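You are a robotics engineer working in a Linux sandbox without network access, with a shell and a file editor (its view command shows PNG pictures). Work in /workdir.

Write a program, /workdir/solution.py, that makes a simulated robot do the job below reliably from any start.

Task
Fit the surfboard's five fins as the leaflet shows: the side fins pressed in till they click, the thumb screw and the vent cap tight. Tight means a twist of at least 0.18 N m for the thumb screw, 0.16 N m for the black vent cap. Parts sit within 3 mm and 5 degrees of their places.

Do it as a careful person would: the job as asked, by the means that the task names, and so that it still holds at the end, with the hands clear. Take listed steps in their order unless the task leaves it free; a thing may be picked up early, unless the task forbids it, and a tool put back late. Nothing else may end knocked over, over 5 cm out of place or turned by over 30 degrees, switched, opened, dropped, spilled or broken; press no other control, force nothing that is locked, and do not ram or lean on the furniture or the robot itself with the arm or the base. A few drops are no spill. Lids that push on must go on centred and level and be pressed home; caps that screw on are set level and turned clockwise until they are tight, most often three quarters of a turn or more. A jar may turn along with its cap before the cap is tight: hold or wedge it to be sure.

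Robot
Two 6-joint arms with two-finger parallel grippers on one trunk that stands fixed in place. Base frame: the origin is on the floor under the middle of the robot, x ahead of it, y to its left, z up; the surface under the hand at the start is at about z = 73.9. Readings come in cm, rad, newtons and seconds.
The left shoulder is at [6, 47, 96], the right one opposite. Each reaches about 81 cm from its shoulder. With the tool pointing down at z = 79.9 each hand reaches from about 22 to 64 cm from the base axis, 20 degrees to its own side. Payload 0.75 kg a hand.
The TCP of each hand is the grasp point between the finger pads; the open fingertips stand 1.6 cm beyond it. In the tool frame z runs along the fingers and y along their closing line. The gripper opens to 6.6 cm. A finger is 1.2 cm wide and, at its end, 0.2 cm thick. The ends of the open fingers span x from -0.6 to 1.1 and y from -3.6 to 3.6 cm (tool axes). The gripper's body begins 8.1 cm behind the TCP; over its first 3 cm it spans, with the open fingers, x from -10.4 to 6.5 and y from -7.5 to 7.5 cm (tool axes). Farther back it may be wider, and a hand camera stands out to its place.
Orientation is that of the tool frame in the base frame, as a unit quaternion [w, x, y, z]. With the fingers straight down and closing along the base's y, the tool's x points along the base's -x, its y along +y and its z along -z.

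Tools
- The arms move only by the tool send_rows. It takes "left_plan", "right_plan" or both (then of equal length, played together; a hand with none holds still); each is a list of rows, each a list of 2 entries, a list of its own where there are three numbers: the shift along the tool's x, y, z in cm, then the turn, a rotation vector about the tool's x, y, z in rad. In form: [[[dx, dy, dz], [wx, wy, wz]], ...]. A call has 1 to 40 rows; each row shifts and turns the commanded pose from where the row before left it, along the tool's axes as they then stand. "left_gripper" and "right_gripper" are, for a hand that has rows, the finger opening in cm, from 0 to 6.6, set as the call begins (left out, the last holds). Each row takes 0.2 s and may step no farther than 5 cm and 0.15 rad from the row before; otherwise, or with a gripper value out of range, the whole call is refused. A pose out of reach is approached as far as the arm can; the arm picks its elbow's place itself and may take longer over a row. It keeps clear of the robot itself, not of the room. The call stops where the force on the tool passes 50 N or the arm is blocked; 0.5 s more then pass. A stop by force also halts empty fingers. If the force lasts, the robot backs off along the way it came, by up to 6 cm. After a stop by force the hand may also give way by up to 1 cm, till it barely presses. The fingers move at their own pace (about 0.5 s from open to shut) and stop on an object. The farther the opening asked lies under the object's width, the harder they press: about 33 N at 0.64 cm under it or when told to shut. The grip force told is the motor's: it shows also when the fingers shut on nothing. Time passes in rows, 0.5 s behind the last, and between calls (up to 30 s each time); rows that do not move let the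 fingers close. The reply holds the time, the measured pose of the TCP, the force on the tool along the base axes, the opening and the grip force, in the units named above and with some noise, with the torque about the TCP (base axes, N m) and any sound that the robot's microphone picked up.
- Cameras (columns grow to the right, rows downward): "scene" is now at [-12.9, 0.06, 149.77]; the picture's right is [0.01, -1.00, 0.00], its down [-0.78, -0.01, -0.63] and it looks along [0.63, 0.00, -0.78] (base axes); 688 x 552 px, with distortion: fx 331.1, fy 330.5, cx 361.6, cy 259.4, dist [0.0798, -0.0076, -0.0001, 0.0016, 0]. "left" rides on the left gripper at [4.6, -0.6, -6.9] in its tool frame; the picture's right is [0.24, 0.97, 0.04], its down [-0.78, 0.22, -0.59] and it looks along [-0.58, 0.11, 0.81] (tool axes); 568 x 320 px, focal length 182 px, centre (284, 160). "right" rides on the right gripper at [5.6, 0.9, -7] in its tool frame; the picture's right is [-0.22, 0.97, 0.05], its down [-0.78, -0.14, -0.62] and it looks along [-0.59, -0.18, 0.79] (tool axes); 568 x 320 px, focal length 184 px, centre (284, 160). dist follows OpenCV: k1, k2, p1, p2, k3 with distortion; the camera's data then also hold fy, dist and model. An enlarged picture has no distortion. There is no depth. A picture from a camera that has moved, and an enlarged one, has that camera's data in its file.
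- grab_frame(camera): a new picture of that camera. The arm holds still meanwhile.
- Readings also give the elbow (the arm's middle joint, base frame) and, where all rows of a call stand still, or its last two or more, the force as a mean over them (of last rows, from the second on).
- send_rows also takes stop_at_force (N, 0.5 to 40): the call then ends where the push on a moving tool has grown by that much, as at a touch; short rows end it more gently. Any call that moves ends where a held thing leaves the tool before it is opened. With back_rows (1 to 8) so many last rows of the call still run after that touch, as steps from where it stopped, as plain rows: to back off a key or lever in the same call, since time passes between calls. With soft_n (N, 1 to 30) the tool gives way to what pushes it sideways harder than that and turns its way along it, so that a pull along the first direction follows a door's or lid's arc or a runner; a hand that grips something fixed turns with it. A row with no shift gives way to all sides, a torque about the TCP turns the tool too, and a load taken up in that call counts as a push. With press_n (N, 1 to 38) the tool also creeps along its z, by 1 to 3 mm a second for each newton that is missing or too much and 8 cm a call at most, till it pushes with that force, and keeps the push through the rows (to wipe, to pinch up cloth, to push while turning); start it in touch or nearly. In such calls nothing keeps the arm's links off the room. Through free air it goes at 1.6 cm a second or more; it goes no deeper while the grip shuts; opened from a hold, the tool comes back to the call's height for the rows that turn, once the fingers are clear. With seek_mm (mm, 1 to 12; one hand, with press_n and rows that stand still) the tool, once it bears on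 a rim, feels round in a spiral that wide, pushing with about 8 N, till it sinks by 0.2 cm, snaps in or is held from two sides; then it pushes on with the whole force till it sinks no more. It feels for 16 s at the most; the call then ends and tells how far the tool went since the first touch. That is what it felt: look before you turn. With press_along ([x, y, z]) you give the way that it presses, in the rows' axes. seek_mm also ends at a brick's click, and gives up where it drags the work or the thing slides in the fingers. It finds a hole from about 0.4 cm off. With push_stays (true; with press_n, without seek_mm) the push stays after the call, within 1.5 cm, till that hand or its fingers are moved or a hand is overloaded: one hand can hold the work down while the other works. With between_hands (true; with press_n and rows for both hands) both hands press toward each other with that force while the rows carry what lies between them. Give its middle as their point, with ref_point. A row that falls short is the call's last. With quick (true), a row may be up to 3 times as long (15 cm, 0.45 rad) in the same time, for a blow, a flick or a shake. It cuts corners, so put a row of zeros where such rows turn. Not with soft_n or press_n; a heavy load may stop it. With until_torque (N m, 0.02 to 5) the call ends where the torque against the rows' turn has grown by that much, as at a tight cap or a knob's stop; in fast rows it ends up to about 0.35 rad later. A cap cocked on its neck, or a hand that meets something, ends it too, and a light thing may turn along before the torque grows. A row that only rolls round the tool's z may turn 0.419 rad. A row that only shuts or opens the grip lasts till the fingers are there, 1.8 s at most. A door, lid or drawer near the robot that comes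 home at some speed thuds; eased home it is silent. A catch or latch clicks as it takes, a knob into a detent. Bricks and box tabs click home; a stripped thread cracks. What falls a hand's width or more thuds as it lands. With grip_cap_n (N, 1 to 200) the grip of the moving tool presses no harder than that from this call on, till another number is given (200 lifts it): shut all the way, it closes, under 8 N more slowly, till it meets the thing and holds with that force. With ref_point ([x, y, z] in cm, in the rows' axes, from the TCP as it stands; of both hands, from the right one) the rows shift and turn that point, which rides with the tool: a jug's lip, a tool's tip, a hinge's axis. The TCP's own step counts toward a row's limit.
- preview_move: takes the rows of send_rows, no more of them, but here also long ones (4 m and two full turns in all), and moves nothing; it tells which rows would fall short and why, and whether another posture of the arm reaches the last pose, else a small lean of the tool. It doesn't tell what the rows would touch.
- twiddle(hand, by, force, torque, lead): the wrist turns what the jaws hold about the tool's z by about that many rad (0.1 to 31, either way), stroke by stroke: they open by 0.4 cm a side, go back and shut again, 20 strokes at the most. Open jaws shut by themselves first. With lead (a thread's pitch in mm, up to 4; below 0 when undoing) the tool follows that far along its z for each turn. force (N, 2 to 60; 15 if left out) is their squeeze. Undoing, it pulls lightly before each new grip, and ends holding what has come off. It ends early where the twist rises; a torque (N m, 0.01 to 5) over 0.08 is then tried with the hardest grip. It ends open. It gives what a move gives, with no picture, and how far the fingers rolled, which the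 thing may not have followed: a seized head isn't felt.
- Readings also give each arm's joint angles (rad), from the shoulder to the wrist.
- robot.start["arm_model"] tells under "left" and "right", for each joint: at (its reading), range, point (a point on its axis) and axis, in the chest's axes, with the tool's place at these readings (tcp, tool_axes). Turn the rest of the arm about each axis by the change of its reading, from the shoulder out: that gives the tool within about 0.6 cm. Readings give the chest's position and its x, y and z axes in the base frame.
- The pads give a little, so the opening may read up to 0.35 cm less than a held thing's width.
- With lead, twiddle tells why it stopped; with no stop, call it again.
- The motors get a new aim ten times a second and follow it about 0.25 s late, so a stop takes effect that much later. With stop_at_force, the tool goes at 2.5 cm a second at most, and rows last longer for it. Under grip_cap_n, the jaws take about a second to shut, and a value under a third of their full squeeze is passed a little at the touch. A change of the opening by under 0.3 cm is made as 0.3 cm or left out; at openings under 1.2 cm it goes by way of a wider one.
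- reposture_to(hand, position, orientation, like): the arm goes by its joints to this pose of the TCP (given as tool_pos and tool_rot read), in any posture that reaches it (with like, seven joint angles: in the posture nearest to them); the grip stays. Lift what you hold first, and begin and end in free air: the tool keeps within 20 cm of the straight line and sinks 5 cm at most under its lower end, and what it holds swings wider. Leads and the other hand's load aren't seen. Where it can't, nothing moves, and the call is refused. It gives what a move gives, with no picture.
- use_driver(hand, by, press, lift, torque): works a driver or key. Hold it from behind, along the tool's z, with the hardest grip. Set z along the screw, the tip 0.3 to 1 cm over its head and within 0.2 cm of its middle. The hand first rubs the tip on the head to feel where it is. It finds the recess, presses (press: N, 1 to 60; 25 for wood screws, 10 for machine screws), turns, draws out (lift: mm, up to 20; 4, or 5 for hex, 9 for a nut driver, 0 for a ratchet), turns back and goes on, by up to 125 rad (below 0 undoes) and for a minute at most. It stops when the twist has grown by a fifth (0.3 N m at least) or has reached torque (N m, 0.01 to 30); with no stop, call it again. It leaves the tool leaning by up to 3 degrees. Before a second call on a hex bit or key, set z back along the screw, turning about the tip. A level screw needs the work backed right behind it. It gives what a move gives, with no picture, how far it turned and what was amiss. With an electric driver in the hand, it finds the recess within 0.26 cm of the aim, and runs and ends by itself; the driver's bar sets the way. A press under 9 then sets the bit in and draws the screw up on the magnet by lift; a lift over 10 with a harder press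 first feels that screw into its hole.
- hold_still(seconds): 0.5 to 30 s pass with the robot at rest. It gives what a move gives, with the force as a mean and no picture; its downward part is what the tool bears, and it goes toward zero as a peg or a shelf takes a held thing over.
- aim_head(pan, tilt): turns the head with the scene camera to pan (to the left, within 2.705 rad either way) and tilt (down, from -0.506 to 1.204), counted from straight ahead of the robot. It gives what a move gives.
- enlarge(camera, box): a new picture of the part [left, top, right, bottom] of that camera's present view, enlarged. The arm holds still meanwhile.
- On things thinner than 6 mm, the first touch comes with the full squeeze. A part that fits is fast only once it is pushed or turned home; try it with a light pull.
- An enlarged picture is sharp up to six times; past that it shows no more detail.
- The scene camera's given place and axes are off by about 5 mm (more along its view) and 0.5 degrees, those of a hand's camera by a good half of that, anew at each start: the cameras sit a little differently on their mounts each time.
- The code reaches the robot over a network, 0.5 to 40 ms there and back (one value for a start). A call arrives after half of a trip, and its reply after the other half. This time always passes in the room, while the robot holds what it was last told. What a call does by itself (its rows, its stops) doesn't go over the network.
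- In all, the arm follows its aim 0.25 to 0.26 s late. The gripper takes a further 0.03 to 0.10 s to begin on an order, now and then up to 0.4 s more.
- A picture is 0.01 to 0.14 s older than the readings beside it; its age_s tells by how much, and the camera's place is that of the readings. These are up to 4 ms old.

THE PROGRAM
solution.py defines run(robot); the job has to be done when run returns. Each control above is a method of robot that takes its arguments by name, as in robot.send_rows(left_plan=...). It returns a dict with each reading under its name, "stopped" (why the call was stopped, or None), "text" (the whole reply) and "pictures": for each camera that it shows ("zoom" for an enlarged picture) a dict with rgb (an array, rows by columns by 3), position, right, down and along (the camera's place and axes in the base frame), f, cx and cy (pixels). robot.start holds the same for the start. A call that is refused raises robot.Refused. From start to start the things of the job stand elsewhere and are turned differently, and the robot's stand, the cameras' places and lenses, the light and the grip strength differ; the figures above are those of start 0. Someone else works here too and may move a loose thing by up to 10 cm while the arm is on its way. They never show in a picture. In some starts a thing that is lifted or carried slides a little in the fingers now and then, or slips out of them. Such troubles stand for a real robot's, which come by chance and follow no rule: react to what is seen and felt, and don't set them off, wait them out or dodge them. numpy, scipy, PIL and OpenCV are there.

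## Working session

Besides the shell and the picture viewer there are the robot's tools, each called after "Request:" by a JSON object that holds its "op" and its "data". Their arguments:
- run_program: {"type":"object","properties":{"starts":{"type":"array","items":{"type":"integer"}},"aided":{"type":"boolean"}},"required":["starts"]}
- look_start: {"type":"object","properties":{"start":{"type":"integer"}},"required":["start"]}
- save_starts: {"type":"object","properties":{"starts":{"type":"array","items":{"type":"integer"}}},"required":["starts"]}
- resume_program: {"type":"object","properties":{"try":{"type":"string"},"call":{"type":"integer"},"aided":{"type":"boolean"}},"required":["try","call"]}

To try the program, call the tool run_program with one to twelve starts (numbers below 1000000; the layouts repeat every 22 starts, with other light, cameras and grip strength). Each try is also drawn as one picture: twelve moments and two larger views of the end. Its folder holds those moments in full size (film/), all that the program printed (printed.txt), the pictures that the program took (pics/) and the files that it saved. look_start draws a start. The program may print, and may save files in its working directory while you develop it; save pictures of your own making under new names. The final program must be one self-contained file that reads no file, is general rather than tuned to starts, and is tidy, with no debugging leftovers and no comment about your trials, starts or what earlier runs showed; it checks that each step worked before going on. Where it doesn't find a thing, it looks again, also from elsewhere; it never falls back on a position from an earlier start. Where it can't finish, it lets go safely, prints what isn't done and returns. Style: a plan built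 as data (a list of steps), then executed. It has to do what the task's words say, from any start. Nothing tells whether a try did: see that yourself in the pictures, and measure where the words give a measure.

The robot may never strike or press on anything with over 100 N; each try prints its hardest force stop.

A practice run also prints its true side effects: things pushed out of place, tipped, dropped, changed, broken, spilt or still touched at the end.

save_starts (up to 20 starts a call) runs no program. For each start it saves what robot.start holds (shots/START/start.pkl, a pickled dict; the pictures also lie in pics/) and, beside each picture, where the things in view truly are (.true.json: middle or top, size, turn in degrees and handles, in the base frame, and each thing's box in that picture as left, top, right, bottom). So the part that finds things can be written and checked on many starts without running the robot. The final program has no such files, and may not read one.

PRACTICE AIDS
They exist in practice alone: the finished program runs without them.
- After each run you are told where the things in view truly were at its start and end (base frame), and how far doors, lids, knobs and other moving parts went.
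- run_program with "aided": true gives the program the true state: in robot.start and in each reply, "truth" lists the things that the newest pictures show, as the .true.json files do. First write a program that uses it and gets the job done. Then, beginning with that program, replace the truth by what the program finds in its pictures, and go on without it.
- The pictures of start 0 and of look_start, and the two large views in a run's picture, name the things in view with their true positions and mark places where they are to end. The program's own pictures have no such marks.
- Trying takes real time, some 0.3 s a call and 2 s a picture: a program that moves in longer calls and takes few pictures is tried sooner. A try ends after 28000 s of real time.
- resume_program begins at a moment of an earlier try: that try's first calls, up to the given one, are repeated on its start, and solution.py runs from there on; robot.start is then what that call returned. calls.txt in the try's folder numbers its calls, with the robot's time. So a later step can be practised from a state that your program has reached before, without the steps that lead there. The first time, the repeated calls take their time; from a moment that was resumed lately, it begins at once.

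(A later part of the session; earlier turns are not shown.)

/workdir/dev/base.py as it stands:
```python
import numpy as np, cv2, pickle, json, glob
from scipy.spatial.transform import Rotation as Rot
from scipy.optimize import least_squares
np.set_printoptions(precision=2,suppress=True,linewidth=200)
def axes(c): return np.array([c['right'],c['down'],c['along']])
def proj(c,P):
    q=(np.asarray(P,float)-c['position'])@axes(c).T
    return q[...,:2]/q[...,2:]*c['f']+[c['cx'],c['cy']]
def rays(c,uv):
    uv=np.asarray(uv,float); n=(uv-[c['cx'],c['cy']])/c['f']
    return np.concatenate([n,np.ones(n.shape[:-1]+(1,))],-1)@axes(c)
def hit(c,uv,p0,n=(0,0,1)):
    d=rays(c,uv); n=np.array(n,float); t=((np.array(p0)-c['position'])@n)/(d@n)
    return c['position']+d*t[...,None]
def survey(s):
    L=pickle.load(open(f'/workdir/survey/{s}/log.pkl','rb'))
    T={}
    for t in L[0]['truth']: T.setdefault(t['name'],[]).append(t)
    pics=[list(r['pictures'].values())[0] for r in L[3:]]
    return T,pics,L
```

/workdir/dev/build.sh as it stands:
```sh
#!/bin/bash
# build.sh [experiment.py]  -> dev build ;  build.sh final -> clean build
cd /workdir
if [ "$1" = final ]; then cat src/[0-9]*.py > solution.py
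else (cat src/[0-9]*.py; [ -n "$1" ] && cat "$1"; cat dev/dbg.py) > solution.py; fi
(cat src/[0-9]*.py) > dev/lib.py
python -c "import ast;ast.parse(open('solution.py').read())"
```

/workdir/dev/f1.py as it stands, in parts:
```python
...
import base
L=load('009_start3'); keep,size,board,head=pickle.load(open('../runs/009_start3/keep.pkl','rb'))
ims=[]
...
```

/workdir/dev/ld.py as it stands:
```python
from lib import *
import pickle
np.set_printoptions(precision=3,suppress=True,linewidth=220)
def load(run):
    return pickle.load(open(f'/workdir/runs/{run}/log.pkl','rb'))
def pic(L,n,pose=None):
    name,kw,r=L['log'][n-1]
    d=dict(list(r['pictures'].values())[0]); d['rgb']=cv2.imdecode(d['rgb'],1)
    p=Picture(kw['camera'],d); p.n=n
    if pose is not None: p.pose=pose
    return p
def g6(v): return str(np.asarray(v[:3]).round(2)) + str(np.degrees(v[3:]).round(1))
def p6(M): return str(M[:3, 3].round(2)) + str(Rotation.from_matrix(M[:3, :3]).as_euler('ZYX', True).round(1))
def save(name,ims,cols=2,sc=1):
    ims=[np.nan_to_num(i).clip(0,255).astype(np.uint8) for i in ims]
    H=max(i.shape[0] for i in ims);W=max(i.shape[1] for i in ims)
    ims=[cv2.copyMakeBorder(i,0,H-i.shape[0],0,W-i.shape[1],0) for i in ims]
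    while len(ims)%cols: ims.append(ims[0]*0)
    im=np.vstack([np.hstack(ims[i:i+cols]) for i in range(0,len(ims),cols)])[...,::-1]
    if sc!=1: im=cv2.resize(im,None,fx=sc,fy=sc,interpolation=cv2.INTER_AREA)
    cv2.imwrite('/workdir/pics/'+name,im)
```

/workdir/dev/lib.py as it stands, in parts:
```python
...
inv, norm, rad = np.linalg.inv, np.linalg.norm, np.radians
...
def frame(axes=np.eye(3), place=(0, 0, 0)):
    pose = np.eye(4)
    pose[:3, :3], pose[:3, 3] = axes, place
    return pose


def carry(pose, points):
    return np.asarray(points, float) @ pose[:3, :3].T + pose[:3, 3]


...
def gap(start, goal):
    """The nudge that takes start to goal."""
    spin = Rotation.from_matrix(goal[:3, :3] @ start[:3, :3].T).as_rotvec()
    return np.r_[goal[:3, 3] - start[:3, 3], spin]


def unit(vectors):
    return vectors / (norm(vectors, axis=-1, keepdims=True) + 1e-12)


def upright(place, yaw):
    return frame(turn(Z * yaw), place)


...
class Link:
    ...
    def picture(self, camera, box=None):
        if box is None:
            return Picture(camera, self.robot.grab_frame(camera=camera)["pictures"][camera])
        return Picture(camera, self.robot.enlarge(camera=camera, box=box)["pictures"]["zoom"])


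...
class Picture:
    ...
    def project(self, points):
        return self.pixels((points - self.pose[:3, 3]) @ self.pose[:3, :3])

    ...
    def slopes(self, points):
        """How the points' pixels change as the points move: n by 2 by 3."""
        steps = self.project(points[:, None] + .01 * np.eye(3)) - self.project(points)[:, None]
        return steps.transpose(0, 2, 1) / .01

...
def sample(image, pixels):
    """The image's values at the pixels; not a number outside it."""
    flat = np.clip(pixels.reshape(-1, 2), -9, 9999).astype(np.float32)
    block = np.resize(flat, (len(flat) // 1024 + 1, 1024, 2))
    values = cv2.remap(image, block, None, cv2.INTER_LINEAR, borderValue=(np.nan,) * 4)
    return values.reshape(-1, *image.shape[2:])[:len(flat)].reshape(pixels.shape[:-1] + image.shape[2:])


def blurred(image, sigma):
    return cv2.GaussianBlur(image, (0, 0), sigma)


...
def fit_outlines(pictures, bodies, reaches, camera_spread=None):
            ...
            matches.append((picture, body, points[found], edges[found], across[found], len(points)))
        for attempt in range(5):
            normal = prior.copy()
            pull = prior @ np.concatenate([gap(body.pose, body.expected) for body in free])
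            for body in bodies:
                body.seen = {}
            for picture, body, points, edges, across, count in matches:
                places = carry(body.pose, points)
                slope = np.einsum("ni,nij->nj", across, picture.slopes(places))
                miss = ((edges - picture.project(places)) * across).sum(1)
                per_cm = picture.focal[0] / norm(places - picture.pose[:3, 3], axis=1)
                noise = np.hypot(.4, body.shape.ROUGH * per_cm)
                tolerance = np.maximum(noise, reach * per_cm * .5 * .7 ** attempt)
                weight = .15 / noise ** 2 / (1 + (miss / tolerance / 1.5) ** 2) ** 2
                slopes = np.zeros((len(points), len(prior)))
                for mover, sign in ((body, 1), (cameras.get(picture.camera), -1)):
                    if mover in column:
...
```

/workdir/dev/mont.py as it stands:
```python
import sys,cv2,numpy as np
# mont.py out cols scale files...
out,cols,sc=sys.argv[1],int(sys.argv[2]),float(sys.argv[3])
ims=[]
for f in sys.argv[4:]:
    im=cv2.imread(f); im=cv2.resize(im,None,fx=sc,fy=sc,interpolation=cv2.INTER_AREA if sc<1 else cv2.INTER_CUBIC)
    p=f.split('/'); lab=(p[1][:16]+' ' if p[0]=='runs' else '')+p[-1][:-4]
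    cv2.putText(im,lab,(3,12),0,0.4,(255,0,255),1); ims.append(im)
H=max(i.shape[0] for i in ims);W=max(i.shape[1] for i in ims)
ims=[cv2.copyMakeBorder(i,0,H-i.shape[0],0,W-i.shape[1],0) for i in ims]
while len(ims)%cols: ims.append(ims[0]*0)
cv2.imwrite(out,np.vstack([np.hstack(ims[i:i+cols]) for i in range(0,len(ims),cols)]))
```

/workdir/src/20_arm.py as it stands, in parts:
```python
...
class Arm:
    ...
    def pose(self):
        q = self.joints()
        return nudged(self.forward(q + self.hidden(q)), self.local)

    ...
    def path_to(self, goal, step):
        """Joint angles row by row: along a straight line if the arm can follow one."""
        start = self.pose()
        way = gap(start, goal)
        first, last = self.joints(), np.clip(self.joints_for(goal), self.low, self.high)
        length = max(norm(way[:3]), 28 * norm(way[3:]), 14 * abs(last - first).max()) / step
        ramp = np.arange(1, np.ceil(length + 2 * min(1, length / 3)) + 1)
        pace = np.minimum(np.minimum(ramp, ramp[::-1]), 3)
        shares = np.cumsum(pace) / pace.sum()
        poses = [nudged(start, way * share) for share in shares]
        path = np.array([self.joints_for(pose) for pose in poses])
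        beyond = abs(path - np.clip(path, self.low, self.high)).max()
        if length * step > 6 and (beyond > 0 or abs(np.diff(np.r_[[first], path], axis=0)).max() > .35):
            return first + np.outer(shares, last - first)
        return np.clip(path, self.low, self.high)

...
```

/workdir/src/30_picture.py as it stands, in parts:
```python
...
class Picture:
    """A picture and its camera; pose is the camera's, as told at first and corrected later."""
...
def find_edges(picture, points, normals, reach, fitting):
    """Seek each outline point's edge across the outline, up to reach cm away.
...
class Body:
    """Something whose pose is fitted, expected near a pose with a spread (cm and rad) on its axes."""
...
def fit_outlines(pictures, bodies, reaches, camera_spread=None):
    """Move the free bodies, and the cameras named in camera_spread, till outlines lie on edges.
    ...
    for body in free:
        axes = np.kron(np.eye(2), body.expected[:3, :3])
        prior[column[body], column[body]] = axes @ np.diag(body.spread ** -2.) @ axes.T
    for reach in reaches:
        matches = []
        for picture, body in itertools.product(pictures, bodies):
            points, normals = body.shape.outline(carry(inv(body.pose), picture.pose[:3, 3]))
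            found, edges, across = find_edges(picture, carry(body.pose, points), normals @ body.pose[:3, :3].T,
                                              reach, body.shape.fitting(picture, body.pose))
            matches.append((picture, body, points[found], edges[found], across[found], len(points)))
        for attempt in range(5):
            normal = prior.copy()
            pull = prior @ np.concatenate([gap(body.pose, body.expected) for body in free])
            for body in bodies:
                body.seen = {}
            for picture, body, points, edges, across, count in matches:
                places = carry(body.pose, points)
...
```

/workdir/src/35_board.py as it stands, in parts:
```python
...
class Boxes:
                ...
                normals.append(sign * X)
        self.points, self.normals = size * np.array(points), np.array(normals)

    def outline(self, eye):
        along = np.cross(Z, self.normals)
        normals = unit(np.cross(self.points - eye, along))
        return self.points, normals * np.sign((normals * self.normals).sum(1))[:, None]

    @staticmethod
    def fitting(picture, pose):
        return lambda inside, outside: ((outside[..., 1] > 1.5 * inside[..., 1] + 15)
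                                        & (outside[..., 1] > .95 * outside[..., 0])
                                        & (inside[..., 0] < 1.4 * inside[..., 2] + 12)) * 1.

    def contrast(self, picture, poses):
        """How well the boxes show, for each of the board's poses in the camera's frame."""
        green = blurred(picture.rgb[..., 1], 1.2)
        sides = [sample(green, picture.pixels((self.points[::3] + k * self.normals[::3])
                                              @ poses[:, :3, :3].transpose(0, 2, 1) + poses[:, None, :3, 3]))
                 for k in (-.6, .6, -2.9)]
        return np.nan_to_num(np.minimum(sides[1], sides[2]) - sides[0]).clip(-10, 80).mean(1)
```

View /workdir/pics/a.png

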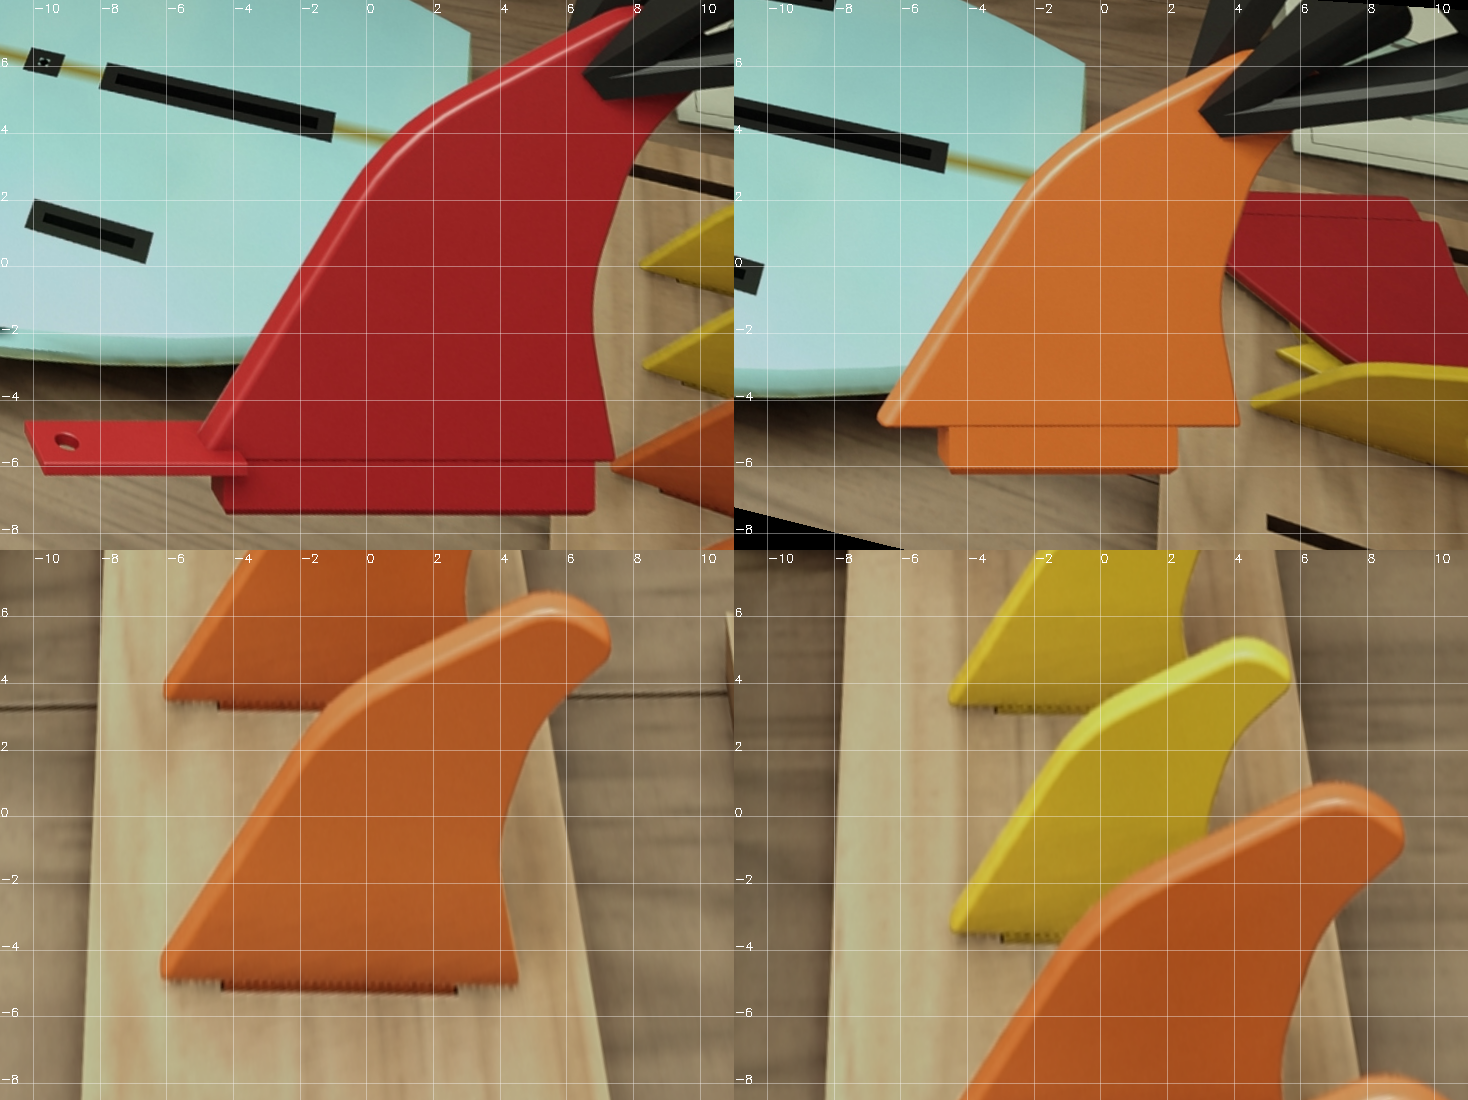

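```bash
cd /workdir && P=runs/009_start3/pics; python dev/mont.py pics/a.png 2 1.1 $P/205_right.png $P/215_right.png $P/216_zoom.png survey/0/pics/009_zoom.png; cd dev; cat > f2.py <<'E'
from ld import *
L=load('009_start3'); keep,size,board,head=pickle.load(open('../runs/009_start3/keep.pkl','rb'))
p=pic(L,L['fits'][0]['pics'][0][0],head)
xs=np.arange(-28,15,.04); ys=np.arange(22,-22,-.04)
g=np.stack(np.broadcast_arrays(xs,ys[:,None],0.),-1)
im=np.nan_to_num(sample(p.rgb,p.project(carry(board,g)))).copy()
p=pic(L,L['fits'][0]['pics'][0][0]-1,head); im2=np.nan_to_num(sample(p.rgb,p.project(carry(board,g))))
im=np.where(im.sum(2,keepdims=True)>0,im,im2); im=255*(im/255)**.6
for k in range(-25,15,5):
    c=int((k+28)/.04); im[:,c]=.6*im[:,c]; cv2.putText(im,str(k),(c,12),0,.4,(0,0,0))
for k in range(-20,22,5):
    c=int((22-k)/.04); im[c]=.6*im[c]; cv2.putText(im,str(k),(0,c),0,.4,(0,0,0))
save('b.png',[im],1)
E
python f2.py
```

```text
(no output)
```

View /workdir/pics/a.png

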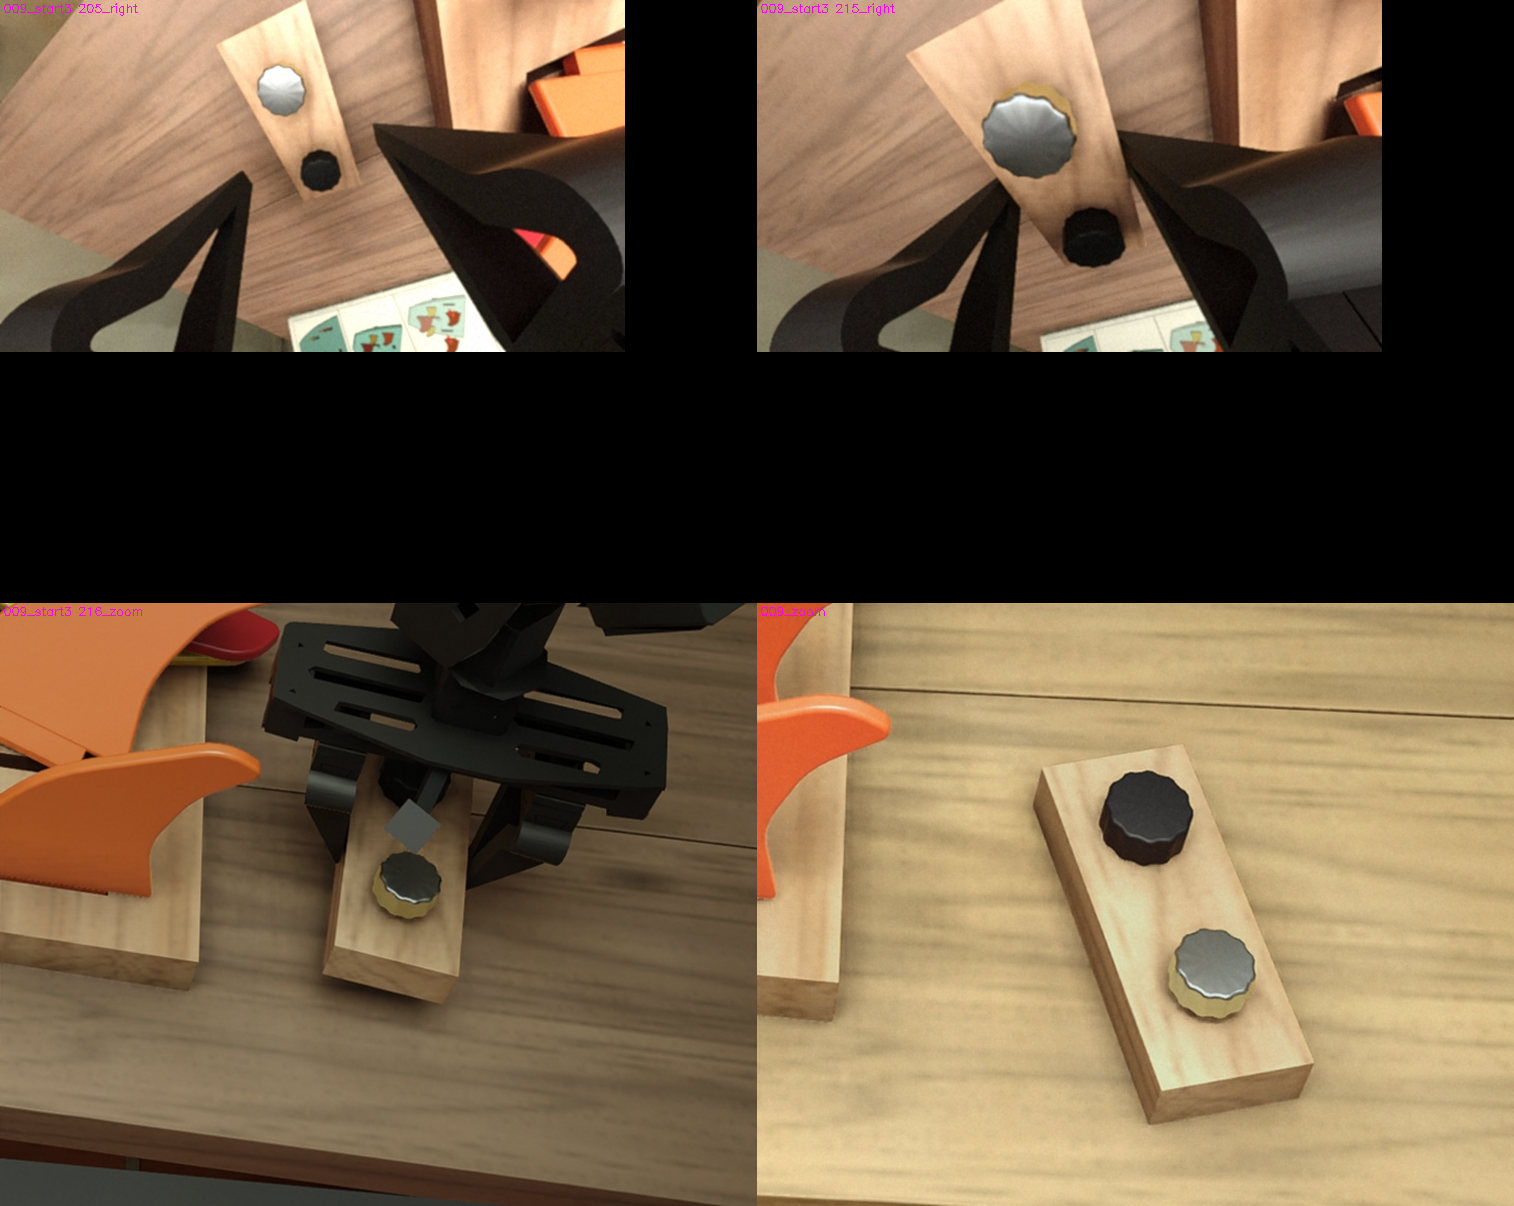

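View /workdir/pics/b.png

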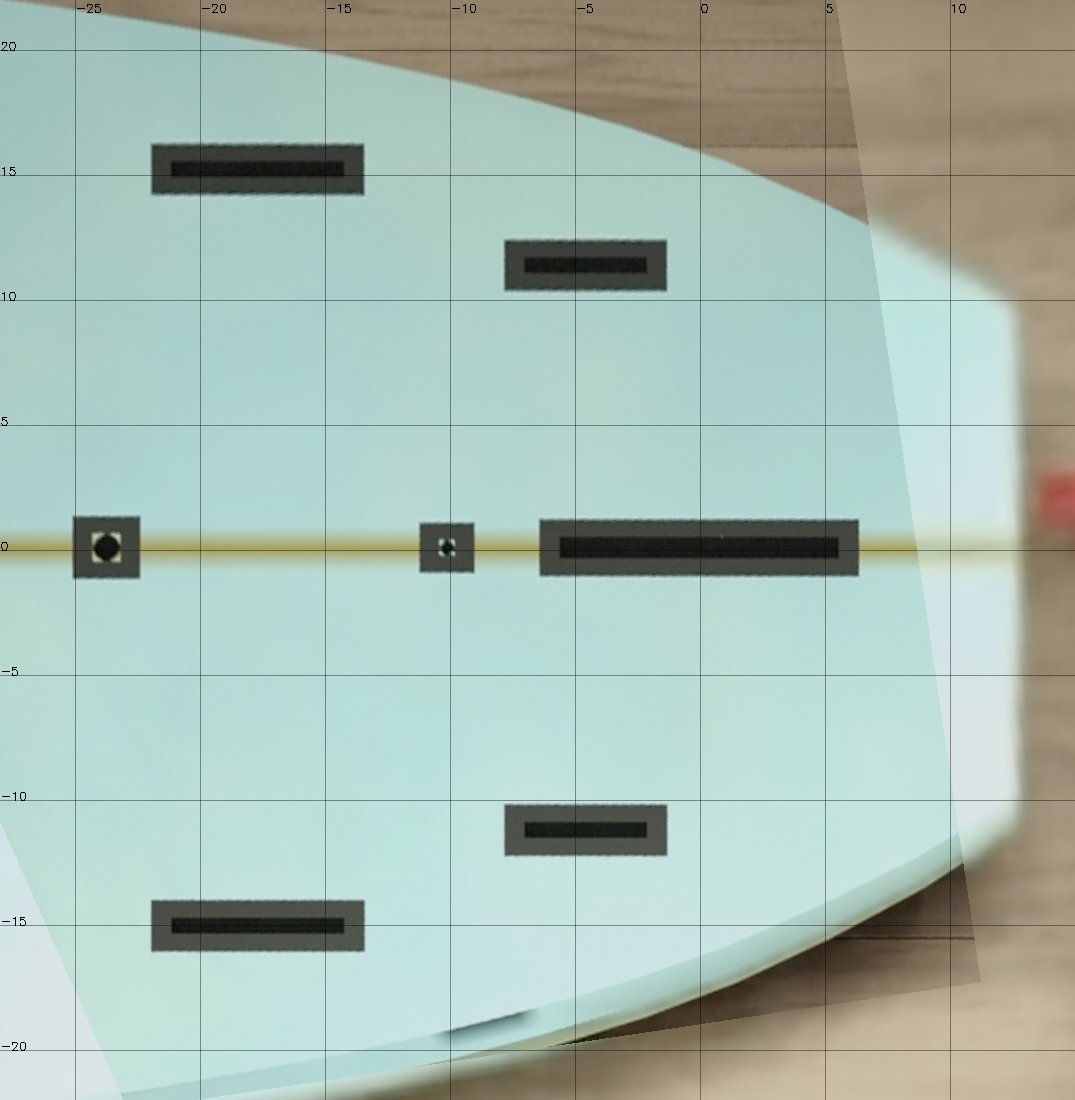

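```bash
cd /workdir && cat > src/37_shapes.py <<'E'
def rim(line, across, half, radius=0., step=.3):
    """Both edges of a slab's rim: rows of place, outward normal, face normal and rounding."""
    rows = []
    for start, end in itertools.pairwise(np.asarray(line, float)):
        outward, count = unit(np.cross(end - start, across)), int(norm(end - start) / step) + 1
        for k, side in itertools.product(range(count), (1, -1)):
            place = start + (end - start) * (k + .5) / count - radius * outward + side * (half - radius) * across
            rows.append([*place, *outward, *(side * across), radius])
    return rows


def ring(middle, radius, count=24):
    angles = np.linspace(0, 2 * np.pi, count + 1)[:, None]
    return middle + radius / np.cos(np.pi / count) * (np.cos(angles) * X + np.sin(angles) * Y)


def ramp(values, zero, one):
    return np.clip((values - zero) / (one - zero), 0, 1)


def hue_purity_light(colours):
    red, green, blue = np.moveaxis(colours, -1, 0)
    light = colours.max(-1)
    hue = np.degrees(np.arctan2(3 ** .5 * (green - blue), 2 * red - green - blue))
    return hue, (light - colours.min(-1)) / (light + 8), light


class Solid:
    """A shape given by its edges. CREASES tells whether edges inside its outline show too."""

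    ROUGH, CREASES = .02, False

    def __init__(self, name, size, edges):
        self.name, self.size = name, size
        edges = np.array(edges)
        self.points, self.rounding = size * edges[:, :3], size * edges[:, 9]
        self.outward, self.faces = edges[:, 3:6], edges[:, 6:9]

    def outline(self, eye):
        """The points of the outline seen from eye, and their normals across the view."""
        rim_seen, face_seen = (((eye - self.points) * normals).sum(1) - self.rounding
                               for normals in (self.outward, self.faces))
        shown = (rim_seen * face_seen < 0) | (self.CREASES & (face_seen > 0))
        normals = unit(np.cross(eye - self.points, np.cross(self.outward, self.faces)))
        normals *= np.sign((normals * (self.outward + (rim_seen * face_seen < 0)[:, None] * self.faces)).sum(1))[:, None]
        return (self.points + self.rounding[:, None] * normals)[shown], normals[shown]

    def fitting(self, inside, outside):
        return ramp(norm(inside - outside, axis=-1), 4, 24)


class Fin(Solid):
    """The origin is the middle of the tab's top."""

    # The blade's outline from the foot of its leading edge on, in shares of its base and height.
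    BLADE = np.array([(-.5, 0), (-.15, .555), (-.07, .66), (.01, .74), (.11, .81), (.5, .985), (.57, 1), (.65, .975), (.72, .91),
                      (.715, .86), (.6, .745), (.53, .65), (.46, .47), (.435, .37), (.435, .27), (.49, 0)])
    # Base, height, thickness, the tab's length, depth and thickness, and the range of hues.
    KINDS = {"red": [12.3, 13.3, .8, 11, 1.6, .75, -22, 11], "orange": [10.9, 11.05, .65, 6.8, 1.4, .55, 9, 36],
             "yellow": [8.3, 8.4, .65, 4.8, 1.4, .55, 39, 72]}
    PLATE = [-11.4, -5.1, .9, .35, -10.05, .35]    # from, to, half width, thickness, the hole's place and radius
    ROUNDING = [.2]

    def __init__(self, name, size):
        base, height, thick, length, depth, tab, *self.hues = self.KINDS[name]
        blade = [(-length / 2, 0), *(self.BLADE * (base, height)), (length / 2, 0)]
        foot = np.array([(1, -.1), (1, -1), (-1, -1), (-1, -.1)]) * (length / 2, depth)
        edges = rim(np.insert(blade, 1, 0, 1), Y, thick / 2, self.ROUNDING[0]) + rim(np.insert(foot, 1, 0, 1), Y, tab / 2, .1, .2)
        if name == "red":
            front, back, half, plate, hole, radius = self.PLATE
            sides = np.array([(back, half), (front, half), (front, -half), (back, -half)])
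            edges += rim(np.insert(sides, 2, plate / 2, 1), Z, plate / 2, .03)
        super().__init__(name, size, edges)
        self.base, self.height, self.thick, self.depth = size * np.array([base, height, thick, depth])
        self.middle = self.spot(.15, .45)

    def spot(self, along, up):
        return np.array([along * self.base, 0, up * self.height])

    def likeness(self, colours):
        hue, purity, light = hue_purity_light(colours)
        low, high = self.hues
        return ramp(hue, low - 3, low + 2) * ramp(hue, high + 3, high - 2) * ramp(purity, .2, .8) * ramp(light, 25, 60)

    def fitting(self, inside, outside):
        return ramp(self.likeness(inside) - self.likeness(outside), 0, .35)


class Knob(Solid):
    """The thumb screw or the vent cap; the origin is the middle of its head."""

    ROUGH = .04
    # The head's radius and height, how far below its middle the tip is, and that middle over the holder's top.
    KINDS = {"screw": [1.2, 1.2, 2.6, 1.25], "vent": [1.35, 1.3, 1.95, .85]}

    def __init__(self, name, size):
        radius, height = self.KINDS[name][:2]
        super().__init__(name, size, rim(ring(0 * Z, radius, 36), Z, height / 2, .05))
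        self.radius, self.height, self.tip, self.stored = size * np.array(self.KINDS[name])
        self.CREASES, self.middle = name == "screw", 0 * Z

    def likeness(self, colours):
        _, purity, light = hue_purity_light(colours)
        return ramp(light, 110, 60) if self.name == "vent" else ramp(purity, .4, .2)

    def fitting(self, inside, outside):
        if self.name == "screw":
            return super().fitting(inside, outside)
        return ramp(outside.max(-1) / (inside.max(-1) + 5), 1.1, 2) * ramp(inside.max(-1), 150, 90)


class Block(Solid):
    """The screw holder; the origin is the middle of its top, with the vent cap toward x."""

    CREASES = True
    LENGTH, WIDTH, HEIGHT = 12, 5, 2.4
    SEATS = {"screw": -3, "vent": 3}

    def __init__(self, size):
        corners = np.array([(1, 1, -1), (-1, 1, -1), (-1, -1, -1), (1, -1, -1), (1, 1, -1)])
        super().__init__("screw holder", size, rim(corners * (self.LENGTH, self.WIDTH, self.HEIGHT) / 2, Z, self.HEIGHT / 2))


E
python - <<'E'
p='src/35_board.py'; s=open(p).read()
a=s.index('    @staticmethod\n    def fitting'); b=s.index('    def contrast')
s=s[:a]+'''    @staticmethod
    def fitting(inside, outside):
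        return 1. * ((outside[..., 1] > 1.5 * inside[..., 1] + 15) & (outside[..., 1] > .95 * outside[..., 0])
                     & (inside[..., 0] < 1.4 * inside[..., 2] + 12))

'''+s[b:]
open(p,'w').write(s)
p='src/30_picture.py'; s=open(p).read()
s=s.replace("body.shape.fitting(picture, body.pose))","body.shape.fitting)")
open(p,'w').write(s)
p='src/20_arm.py'; s=open(p).read()
s=s.replace("""        ramp = np.arange(1, np.ceil(length + 2 * min(1, length / 3)) + 1)
        pace = np.minimum(np.minimum(ramp, ramp[::-1]), 3)""","""        rows = np.arange(1, np.ceil(length + 2 * min(1, length / 3)) + 1)
        pace = np.minimum(np.minimum(rows, rows[::-1]), 3)""")
open(p,'w').write(s)
E
dev/build.sh dev/e1.py; cd dev; cat >> ld.py <<'E'
def draw(p,bodies,reach=None,sc=1):
    im=cv2.resize(p.rgb,None,fx=sc,fy=sc,interpolation=cv2.INTER_CUBIC).clip(0,255).astype(np.uint8)
    for b in bodies:
        pts,n=b.shape.outline(carry(inv(b.pose),p.pose[:3,3])); W=carry(b.pose,pts)
        ok=np.ones(len(W),bool)
        if reach: ok=find_edges(p,W,n@b.pose[:3,:3].T,reach,b.shape.fitting)[0]
        for u,o in zip(np.clip(p.project(W),-99,9999),ok): cv2.circle(im,tuple((((u+.5)*sc-.5)*16).astype(int)),14,(0,255,0) if o else (0,0,255),-1,cv2.LINE_AA,4)
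    return im
E
cat > f3.py <<'E'
from ld import *
import base
# colours and first fits on the survey
views=[]; ims=[]
for s in range(22):
    T,pics,_=base.survey(s); size=max(T['fin holder'][0]['size'])/30; row=[]
    for name,key,k in (('red','red centre fin',3),('orange','orange fin',4),('yellow','yellow fin',4)):
        for t in T[key]:
            f=Fin(name,size); p=Picture('scene',pics[k]); lo,hi=f.points.min(0),f.points.max(0)
            F=upright(t['centre'],rad(t['yaw']))@frame(place=-(lo+hi)/2)
            b=Body(f,F,(1,1,.4,.02,.01,.02)); fit_outlines([p],[b],(1.5,1,.6,.3,.15))
            views.append((name,size,s,k,F,b.pose))
        c=sample(p.rgb,p.project(carry(b.pose,f.spot(.3,.7))[None]))[0]
        row.append('%s h%.0f p%.2f l%.0f seen%.2f'%(name[0],*hue_purity_light(c),b.seen['scene'])+g6(gap(F,b.pose)))
        if s in (0,) : ims.append(draw(p,[b],.15))
    print(s,' '.join(' '.join(row).split()))
pickle.dump(views,open('views.pkl','wb'))
E
python f3.py
```

```text
0 r h-4 p0.77 l157 seen0.46[-0.37 -0.71 -0.24][ 0.4 -1.9 1.5] o h15 p0.79 l216 seen0.31[-0.23 -0.88 -0.41][-0.3 -4. 0.3] y h44 p0.85 l216 seen0.45[-0.59 -1. -0.18][ 0. -0.5 1.2]
1 r h13 p0.94 l133 seen0.43[ 0.37 1.55 -0.3 ][ 0.5 -3.2 1.7] o h26 p0.95 l171 seen0.64[ 0.55 0.92 -0.7 ][-0.4 -3.8 1.9] y h53 p0.89 l176 seen0.44[-0.33 1.25 -0.18][ 0.1 -1.2 0.9]
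2 r h-8 p0.84 l182 seen0.40[ 1.45 -0.04 -0.3 ][ 0.8 -3.2 0.2] o h10 p0.79 l229 seen0.39[0.55 0.03 0.02][ 0.5 -1.8 0.7] y h38 p0.88 l232 seen0.52[ 0.45 -0.05 -0.1 ][ 0.2 -1.4 1.1]
3 r h5 p0.75 l128 seen0.38[ 1.38 0.57 -0.33][ 0.4 -2.3 0.3] o h21 p0.79 l168 seen0.25[ 0.85 0.36 -0.37][-0.1 -3.8 -0.4] y h50 p0.79 l180 seen0.45[0.49 0.41 0.02][ 0.2 -1. 0.8]
4 r h-10 p0.85 l141 seen0.54[ 3.55 -0.61 -0.09][ 1.7 -3.4 0.6] o h6 p0.78 l196 seen0.22[ 0.8 -0.5 0.27][-0.8 1.6 0.3] y h36 p0.86 l204 seen0.16[ 1.1 -0.33 0.19][ 0.1 -0.1 -0.2]
5 r h6 p0.94 l150 seen0.48[-0.57 -0.2 -0.5 ][-0.4 -0.5 0.6] o h17 p0.96 l175 seen0.55[-0.39 -0.49 -0.72][-0.7 -1.2 2. ] y h47 p0.96 l174 seen0.45[-0.89 -0.43 -0.23][-0. 0.3 0.9]
6 r h4 p0.88 l126 seen0.48[ 1.6 -1.01 -1.19][-0.1 -4.9 -0. ] o h18 p0.94 l160 seen0.59[ 0.59 -0.92 -0.9 ][-0.5 -4.4 1.6] y h46 p0.94 l163 seen0.55[-0.49 -0.69 -0.39][ 0.1 -1.3 1.5]
7 r h0 p0.80 l168 seen0.50[-0.67 0.08 0.19][ 0.1 -0.1 0.7] o h15 p0.85 l205 seen0.58[-0.17 -0.3 -0.32][-0.3 -0.9 1.9] y h42 p0.88 l211 seen0.52[-0.25 -0.35 -0.26][-0. -0.1 0.9]
8 r h8 p0.82 l141 seen0.40[0.29 0.3 0.39][ 0.1 -1.4 0.8] o h24 p0.82 l186 seen0.59[ 1.32 -0.43 -0.58][-1.2 -3.7 1. ] y h50 p0.78 l192 seen0.51[ 0.62 0.06 -0.19][-0.2 -0.7 1. ]
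9 r h10 p0.93 l132 seen0.53[ 1.13 -0.69 0.49][-0.1 -1.1 1.5] o h25 p0.95 l161 seen0.55[ 1.26 -0.95 -0.28][-0.3 -0.8 1.9] y h56 p0.95 l157 seen0.60[ 1.45 -1.02 -0.25][-0.3 -0. 0.9]
10 r h5 p0.92 l165 seen0.35[ 0.46 0.82 -0.53][ 0.4 -2.9 1.1] o h19 p0.96 l218 seen0.59[ 0.95 0.25 -0.91][-0.4 -4.3 1.7] y h45 p0.95 l208 seen0.44[-0.37 0.61 -0.22][ 0. -0.9 1.3]
11 r h5 p0.93 l169 seen0.47[ 2.51 0.11 -0.52][ 0.3 -3.9 -0.2] o h16 p0.95 l203 seen0.66[ 1.62 -0.13 -0.57][-0. -3.7 1.1] y h45 p0.96 l196 seen0.48[ 1.42 0.04 -0.29][ 0.4 -2.8 1.3]
12 r h10 p0.88 l165 seen0.48[ 0.21 -0.26 -0.12][ 0.3 -4. 2.1] o h28 p0.93 l212 seen0.71[ 0.32 -0.66 -0.61][-0.3 -2.9 1.5] y h54 p0.90 l212 seen0.54[ 0.4 -0.49 -0.61][ 0.1 -4.3 1.9]
13 r h3 p0.82 l193 seen0.37[ 0.47 0.45 -0.79][ 0.2 -2.4 1. ] o h20 p0.90 l231 seen0.58[ 0.55 0.15 -0.82][-0.6 -3.9 2. ] y h46 p0.91 l243 seen0.51[-0.54 0.44 -0.34][ 0.1 -0.7 1.5]
14 r h3 p0.82 l119 seen0.52[ 1.27 -0.05 -1.2 ][ 0.6 -3.8 1.1] o h18 p0.87 l149 seen0.60[ 0.34 -0.4 -0.68][ 0.5 -3.4 2.5] y h49 p0.88 l154 seen0.56[ 0.38 -0.2 -0.73][ 1.2 -5. 2.2]
15 r h2 p0.87 l196 seen0.48[-0.04 -0.66 0.26][ 0.2 -0.4 0.7] o h18 p0.95 l247 seen0.56[ 0.37 -1.03 -0.23][-0.3 -0.9 1.5] y h44 p0.97 l247 seen0.51[ 0.38 -1.07 -0.21][-0.1 -0.4 1.2]
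16 r h14 p0.88 l124 seen0.33[ 0.36 1.07 -0.09][ 0.6 -1.6 1. ] o h30 p0.90 l155 seen0.62[ 1.11 0.41 -0.69][-0.4 -4. 1.9] y h58 p0.81 l166 seen0.51[ 0.23 0.73 -0.15][ 0. -1.3 1.4]
17 r h9 p0.91 l144 seen0.50[ 1.69 -0.62 -0.85][ 0.2 -4.4 0.2] o h22 p0.94 l189 seen0.64[ 0.85 -0.7 -0.69][-0.2 -4. 1.4] y h48 p0.93 l194 seen0.45[ 0.64 -0.66 -0.5 ][ 0.5 -4.1 1.8]
18 r h1 p0.75 l116 seen0.44[ 1.41 0.96 -0.96][ 0.3 -4.2 0.4] o h19 p0.81 l152 seen0.64[ 0.54 0.67 -0.74][-0.1 -4. 2.1] y h51 p0.82 l160 seen0.46[ 0.03 0.82 -0.48][ 0.1 -2.7 1.7]
19 r h5 p0.85 l168 seen0.42[-1.03 0.26 -0.38][ 0.2 -1.6 1.9] o h21 p0.91 l208 seen0.55[-0.03 -0.44 -0.91][-0.6 -3.7 2.2] y h46 p0.91 l215 seen0.55[-1.08 -0.08 -0.54][-0.2 -0.4 1.9]
20 r h-3 p0.79 l149 seen0.44[ 0.81 0.46 -0.48][-2.9 -3.7 2.6] o h13 p0.80 l184 seen0.52[ 0.02 0.71 -0.29][-0.3 -0.5 1.8] y h42 p0.83 l195 seen0.54[-0.1 0.58 -0.18][-0. -0.3 0.4]
21 r h-3 p0.78 l110 seen0.43[ 1.19 -0.01 -0.77][-0.6 -3.9 0.5] o h11 p0.80 l153 seen0.58[-0.04 0.09 -0.34][-0.1 -1. 2.6] y h42 p0.85 l159 seen0.48[-0.22 -0.03 -0.22][-0.3 -0.3 1.1]
```

```bash
cd /workdir && python - <<'E'
p='src/37_shapes.py'; s=open(p).read()
a=s.index('    def likeness(self, colours):\n        hue, purity'); b=s.index('class Knob')
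s=s[:a]+'''    def likeness(self, colours):
        hue, purity, light = hue_purity_light(colours)
        return ramp(abs(hue - self.hue), 20, 13) * ramp(purity, .35, .9) * ramp(light, 25, 90)

    def fitting(self, inside, outside):
        """Colours are rated against the fin's own, which is the commonest fin-like one inside."""
        inner = np.nan_to_num(inside[:, :inside.shape[1] // 2 + 1]).reshape(-1, 3)
        weights = self.likeness(inner) ** 2
        own_hue, own_purity, _ = (weighted_median(values, weights) for values in hue_purity_light(inner))

        def rating(colours):
            hue, purity, light = hue_purity_light(colours)
            return ramp(abs(hue - own_hue), 22, 6) * ramp(purity / (own_purity + .01), .15, .9) * ramp(light, 25, 70)

        return ramp(rating(inside) - rating(outside), 0, .4)


'''+s[b:]
s=s.replace("""[12.3, 13.3, .8, 11, 1.6, .75, -22, 11], "orange": [10.9, 11.05, .65, 6.8, 1.4, .55, 9, 36],""","""[12.3, 13.3, .8, 11, 1.6, .75, 2], "orange": [10.9, 11.05, .65, 6.8, 1.4, .55, 19],""").replace("39, 72]","48]").replace("*self.hues","self.hue").replace("the range of hues","the hue")
s=s.replace('''def hue_purity_light''','''def weighted_median(values, weights):
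    order = np.argsort(values)
    return values[order[np.searchsorted(np.cumsum(weights[order]), weights.sum() / 2)]]


def hue_purity_light''')
s+='''def search(parts, picture, places, turns, margin=.45):
    """The score and pose of the best of all places and turns for a group of shapes with their poses."""
    maps = {shape: blurred(shape.likeness(picture.rgb).astype(np.float32), 1.) for shape, _ in parts}
    best = -1, None
    for axes, chunk in itertools.product(turns, np.array_split(places, len(places) // 1500 + 1)):
        scores = 0
        for shape, seat in parts:
            pose = frame(axes) @ seat
            points, normals = shape.outline(carry(inv(pose), picture.pose[:3, 3] - chunk.mean(0)))
            some = slice(None, None, len(points) // 24 + 1)
            inside, outside = (sample(maps[shape], picture.project(carry(pose, (points + k * normals)[some]) + chunk[:, None]))
                               for k in (-margin, margin))
            scores = scores + np.nan_to_num(inside - .8 * outside).mean(1) / len(parts)
        if scores.max() > best[0]:
            best = scores.max(), frame(axes, chunk[scores.argmax()])
    return best


def grid(low, high, height, cell):
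    xs, ys = (np.arange(a, b + 1e-6, cell) for a, b in zip(low, high))
    return np.stack(np.broadcast_arrays(xs[:, None], ys, height), -1)


'''
open(p,'w').write(s)
E
dev/build.sh dev/e1.py; cd dev; cat > f3.py <<'E'
from ld import *
import base
views=[]
for s in range(22):
    T,pics,_=base.survey(s); size=max(T['fin holder'][0]['size'])/30; row=[]
    for name,key,k in (('red','red centre fin',3),('orange','orange fin',4),('yellow','yellow fin',4)):
        for t in T[key][:1]:
            f=Fin(name,size); p=Picture('scene',pics[k]); lo,hi=f.points.min(0),f.points.max(0)
            F=upright(t['centre'],rad(t['yaw']))@frame(place=-(lo+hi)/2)
            sc,F2=search([(f,frame())],p,grid(F[:2,3]-3,F[:2,3]+3,F[2,3],.2).reshape(-1,3),[F[:3,:3]],.25)
            b=Body(f,F2,(1,1,.4,.02,.003,.01)); fit_outlines([p],[b],(.5,.3,.15))
            views.append((name,size,p,b.pose,b.expected,b.spread)); row.append('%.2f %.2f'%(sc,b.seen['scene']))
    if s<4: print(s,row)
L=load('009_start3'); keep,size,board,head=pickle.load(open('../runs/009_start3/keep.pkl','rb'))
for i in (0,1,2,3,4,12,13,14,15,16):
    t,G,P,n,pp,tt=keep[i]; f=Fin(t['name'].split()[0],1.01); lo,hi=f.points.min(0),f.points.max(0)
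    F=P@inv(G)@upright(t['centre'],rad(t['yaw']))@frame(place=-(lo+hi)/2); p=pic(L,n,pp)
    b=Body(f,F,(.3,.01)); fit_outlines([p],[b],(1,.5,.3,.15)); print(f.name,b.seen,g6(gap(F,b.pose)))
    views.append((f.name,1.01,p,b.pose,b.expected,b.spread))
for v in views: v[2].rgb=v[2].rgb.astype(np.uint8)
pickle.dump(views,open('views.pkl','wb'))
E
python f3.py; cat > sf.py <<'E'
from ld import *
def shape_fit(views,make,get,put,sig,reaches):
    th0=get().copy(); th=th0.copy(); B=[]
    for name,size,p,pose,exp,spread in views:
        p.rgb=p.rgb.astype(np.float32); b=Body(None,pose,spread); b.expected=exp; B.append(b)
    names=sorted({v[0] for v in views})
    for reach in reaches:
        put(th); S0={n:make(n,1.) for n in names}; Sk=[]
        for k in range(len(th)):
            for e in (1e-5,-1e-5):
                t=th.copy(); t[k]+=e; put(t); S={n:make(n,1.) for n in names}
                if all(len(S[n].points)==len(S0[n].points) for n in names): break
            Sk.append((e,S))
        put(th); H=np.diag(1/sig**2); g=(th0-th)/sig**2; rms=[]
        for (name,size,p,*_),b in zip(views,B):
            b.shape=make(name,size); fit_outlines([p],[b],(reach,))
            eye=carry(inv(b.pose),p.pose[:3,3])/size; pts,n=S0[name].outline(eye); W=carry(b.pose,pts*size)
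            ok,e,ac=find_edges(p,W,n@b.pose[:3,:3].T,reach,b.shape.fitting)
            sl=np.einsum('ni,nij->nj',ac,p.slopes(W)); miss=np.nan_to_num(((e-p.project(W))*ac).sum(1))
            per=p.focal[0]/norm(W-p.pose[:3,3],axis=1)
            w=ok/.5**2/(1+(miss/np.maximum(.7,reach*per*.4))**2)**2*.3
            Jp=np.c_[sl,np.cross(W-b.pose[:3,3],sl)]; Js=np.zeros((len(W),len(th)))
            for k,(eps,S) in enumerate(Sk):
                q=S[name].outline(eye)[0]
                if len(q)==len(pts): Js[:,k]=(((q-pts)*size/eps)@b.pose[:3,:3].T*sl).sum(1)
            ax=np.kron(np.eye(2),b.expected[:3,:3]); Pr=ax@np.diag(b.spread**-2.)@ax.T
            A=Jp.T@(Jp*w[:,None])+Pr; C=Js.T@(Jp*w[:,None]); gp=Jp.T@(w*miss)+Pr@gap(b.pose,b.expected)
            H+=Js.T@(Js*w[:,None])-C@inv(A)@C.T; g+=Js.T@(w*miss)-C@inv(A)@gp; rms.append((np.median(abs(miss[ok])),max(b.seen.values())))
        th=th+np.linalg.solve(H,g); print(reach,np.mean(rms,0))
    put(th)
    for (name,size,p,*_),b in zip(views,B): b.shape=make(name,size); fit_outlines([p],[b],(reach,))
    return th,np.sqrt(np.diag(inv(H))),B
E
cat > f4.py <<'E'
from sf import *
views=pickle.load(open('views.pkl','rb'))
nb=Fin.BLADE.size; K=list(Fin.KINDS)
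get=lambda: np.r_[Fin.BLADE.ravel(),np.ravel([Fin.KINDS[k][:6] for k in K]),Fin.PLATE[:4],Fin.ROUNDING]
def put(t):
    Fin.BLADE=t[:nb].reshape(-1,2)
    for i,k in enumerate(K): Fin.KINDS[k][:6]=t[nb+6*i:nb+6*i+6]
    Fin.PLATE[:4]=t[nb+18:nb+22]; Fin.ROUNDING[0]=t[-1]
sig=np.r_[np.full(nb,.01),[.2,.05,.03,.2,.1,.1]*3,.2,.2,.05,.1,.1]; sig[1]=sig[nb-1]=1e-6
th,sd,B=shape_fit(views,Fin,get,put,sig,(.4,.4,.3,.3,.2,.2,.15,.12,.1))
print(Fin.BLADE.round(3).tolist()); print(th[nb:nb+18].reshape(3,6),th[nb+18:]); print(sd[nb:])
for k in K:
    f=Fin(k,1); print(k,(f.points+f.rounding[:,None]).max(0)-(f.points-f.rounding[:,None]).min(0))
save('a.png',[draw(views[i][2],[B[i]],.1) for i in (0,1,2,67,70,72)],3,.8)
E
python f4.py
```

```text
0 ['0.45 0.50', '0.38 0.46', '0.35 0.33']
1 ['0.62 0.50', '0.55 0.56', '0.47 0.42']
2 ['0.49 0.46', '0.35 0.54', '0.41 0.45']
3 ['0.40 0.44', '0.36 0.56', '0.26 0.27']
red {'scene': np.float64(0.6904761904761905)} [0.04 0.11 0.04][ 0.7 -0.7  0.7]
red {'scene': np.float64(0.6428571428571429)} [0.02 0.13 0.04][ 0.4 -0.4 -0.2]
red {'scene': np.float64(0.6944444444444444)} [ 0.08  0.06 -0.1 ][-0.1 -0.6  0.2]
red {'scene': np.float64(0.6904761904761905)} [ 0.04  0.04 -0.03][ 0.  -0.9  0.7]
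red {'scene': np.float64(0.7698412698412699)} [ 0.25  0.15 -0.03][ 0.  -0.6 -0.2]
orange {'scene': np.float64(0.7058823529411765)} [ 0.24 -0.09 -0.43][-0.  -0.3  0.9]
orange {'scene': np.float64(0.711764705882353)} [ 0.15 -0.04 -0.17][0.3 0.1 0.2]
orange {'scene': np.float64(0.6941176470588235)} [ 0.29 -0.11 -0.42][-0.3 -0.4  0.2]
orange {'scene': np.float64(0.711764705882353)} [ 0.3  -0.08 -0.5 ][-0.2 -0.4 -0.1]
orange {'scene': np.float64(0.7352941176470589)} [ 0.21  0.02 -0.03][ 0.4 -0.1  0.5]
0.4 [0.669 0.51 ]
0.4 [0.263 0.598]
0.3 [0.224 0.601]
0.3 [0.23 0.6 ]
0.2 [0.199 0.6  ]
0.2 [0.197 0.603]
0.15 [0.178 0.604]
0.12 [0.168 0.604]
0.1 [0.162 0.603]
[[-0.491, 0.0], [-0.128, 0.56], [-0.065, 0.646], [0.018, 0.726], [0.113, 0.791], [0.51, 0.988], [0.574, 1.001], [0.649, 0.986], [0.736, 0.927], [0.735, 0.882], [0.581, 0.742], [0.523, 0.658], [0.454, 0.462], [0.436, 0.376], [0.436, 0.278], [0.488, 0.0]]
[[12.632 13.334  0.782 11.07   1.577  0.651]
 [10.893 11.062  0.644  6.974  1.408  0.414]
 [ 8.239  8.393  0.641  4.873  1.264  0.436]] [-10.966  -5.1     0.886   0.378   0.191]
[0.062 0.034 0.014 0.026 0.022 0.028 0.053 0.031 0.013 0.016 0.018 0.025 0.042 0.034 0.016 0.032 0.056 0.077 0.014 0.2   0.007 0.015 0.014]
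red [20.255  1.772 14.911]
orange [13.419  0.644 12.468]
yellow [10.163  0.641  9.651]
```

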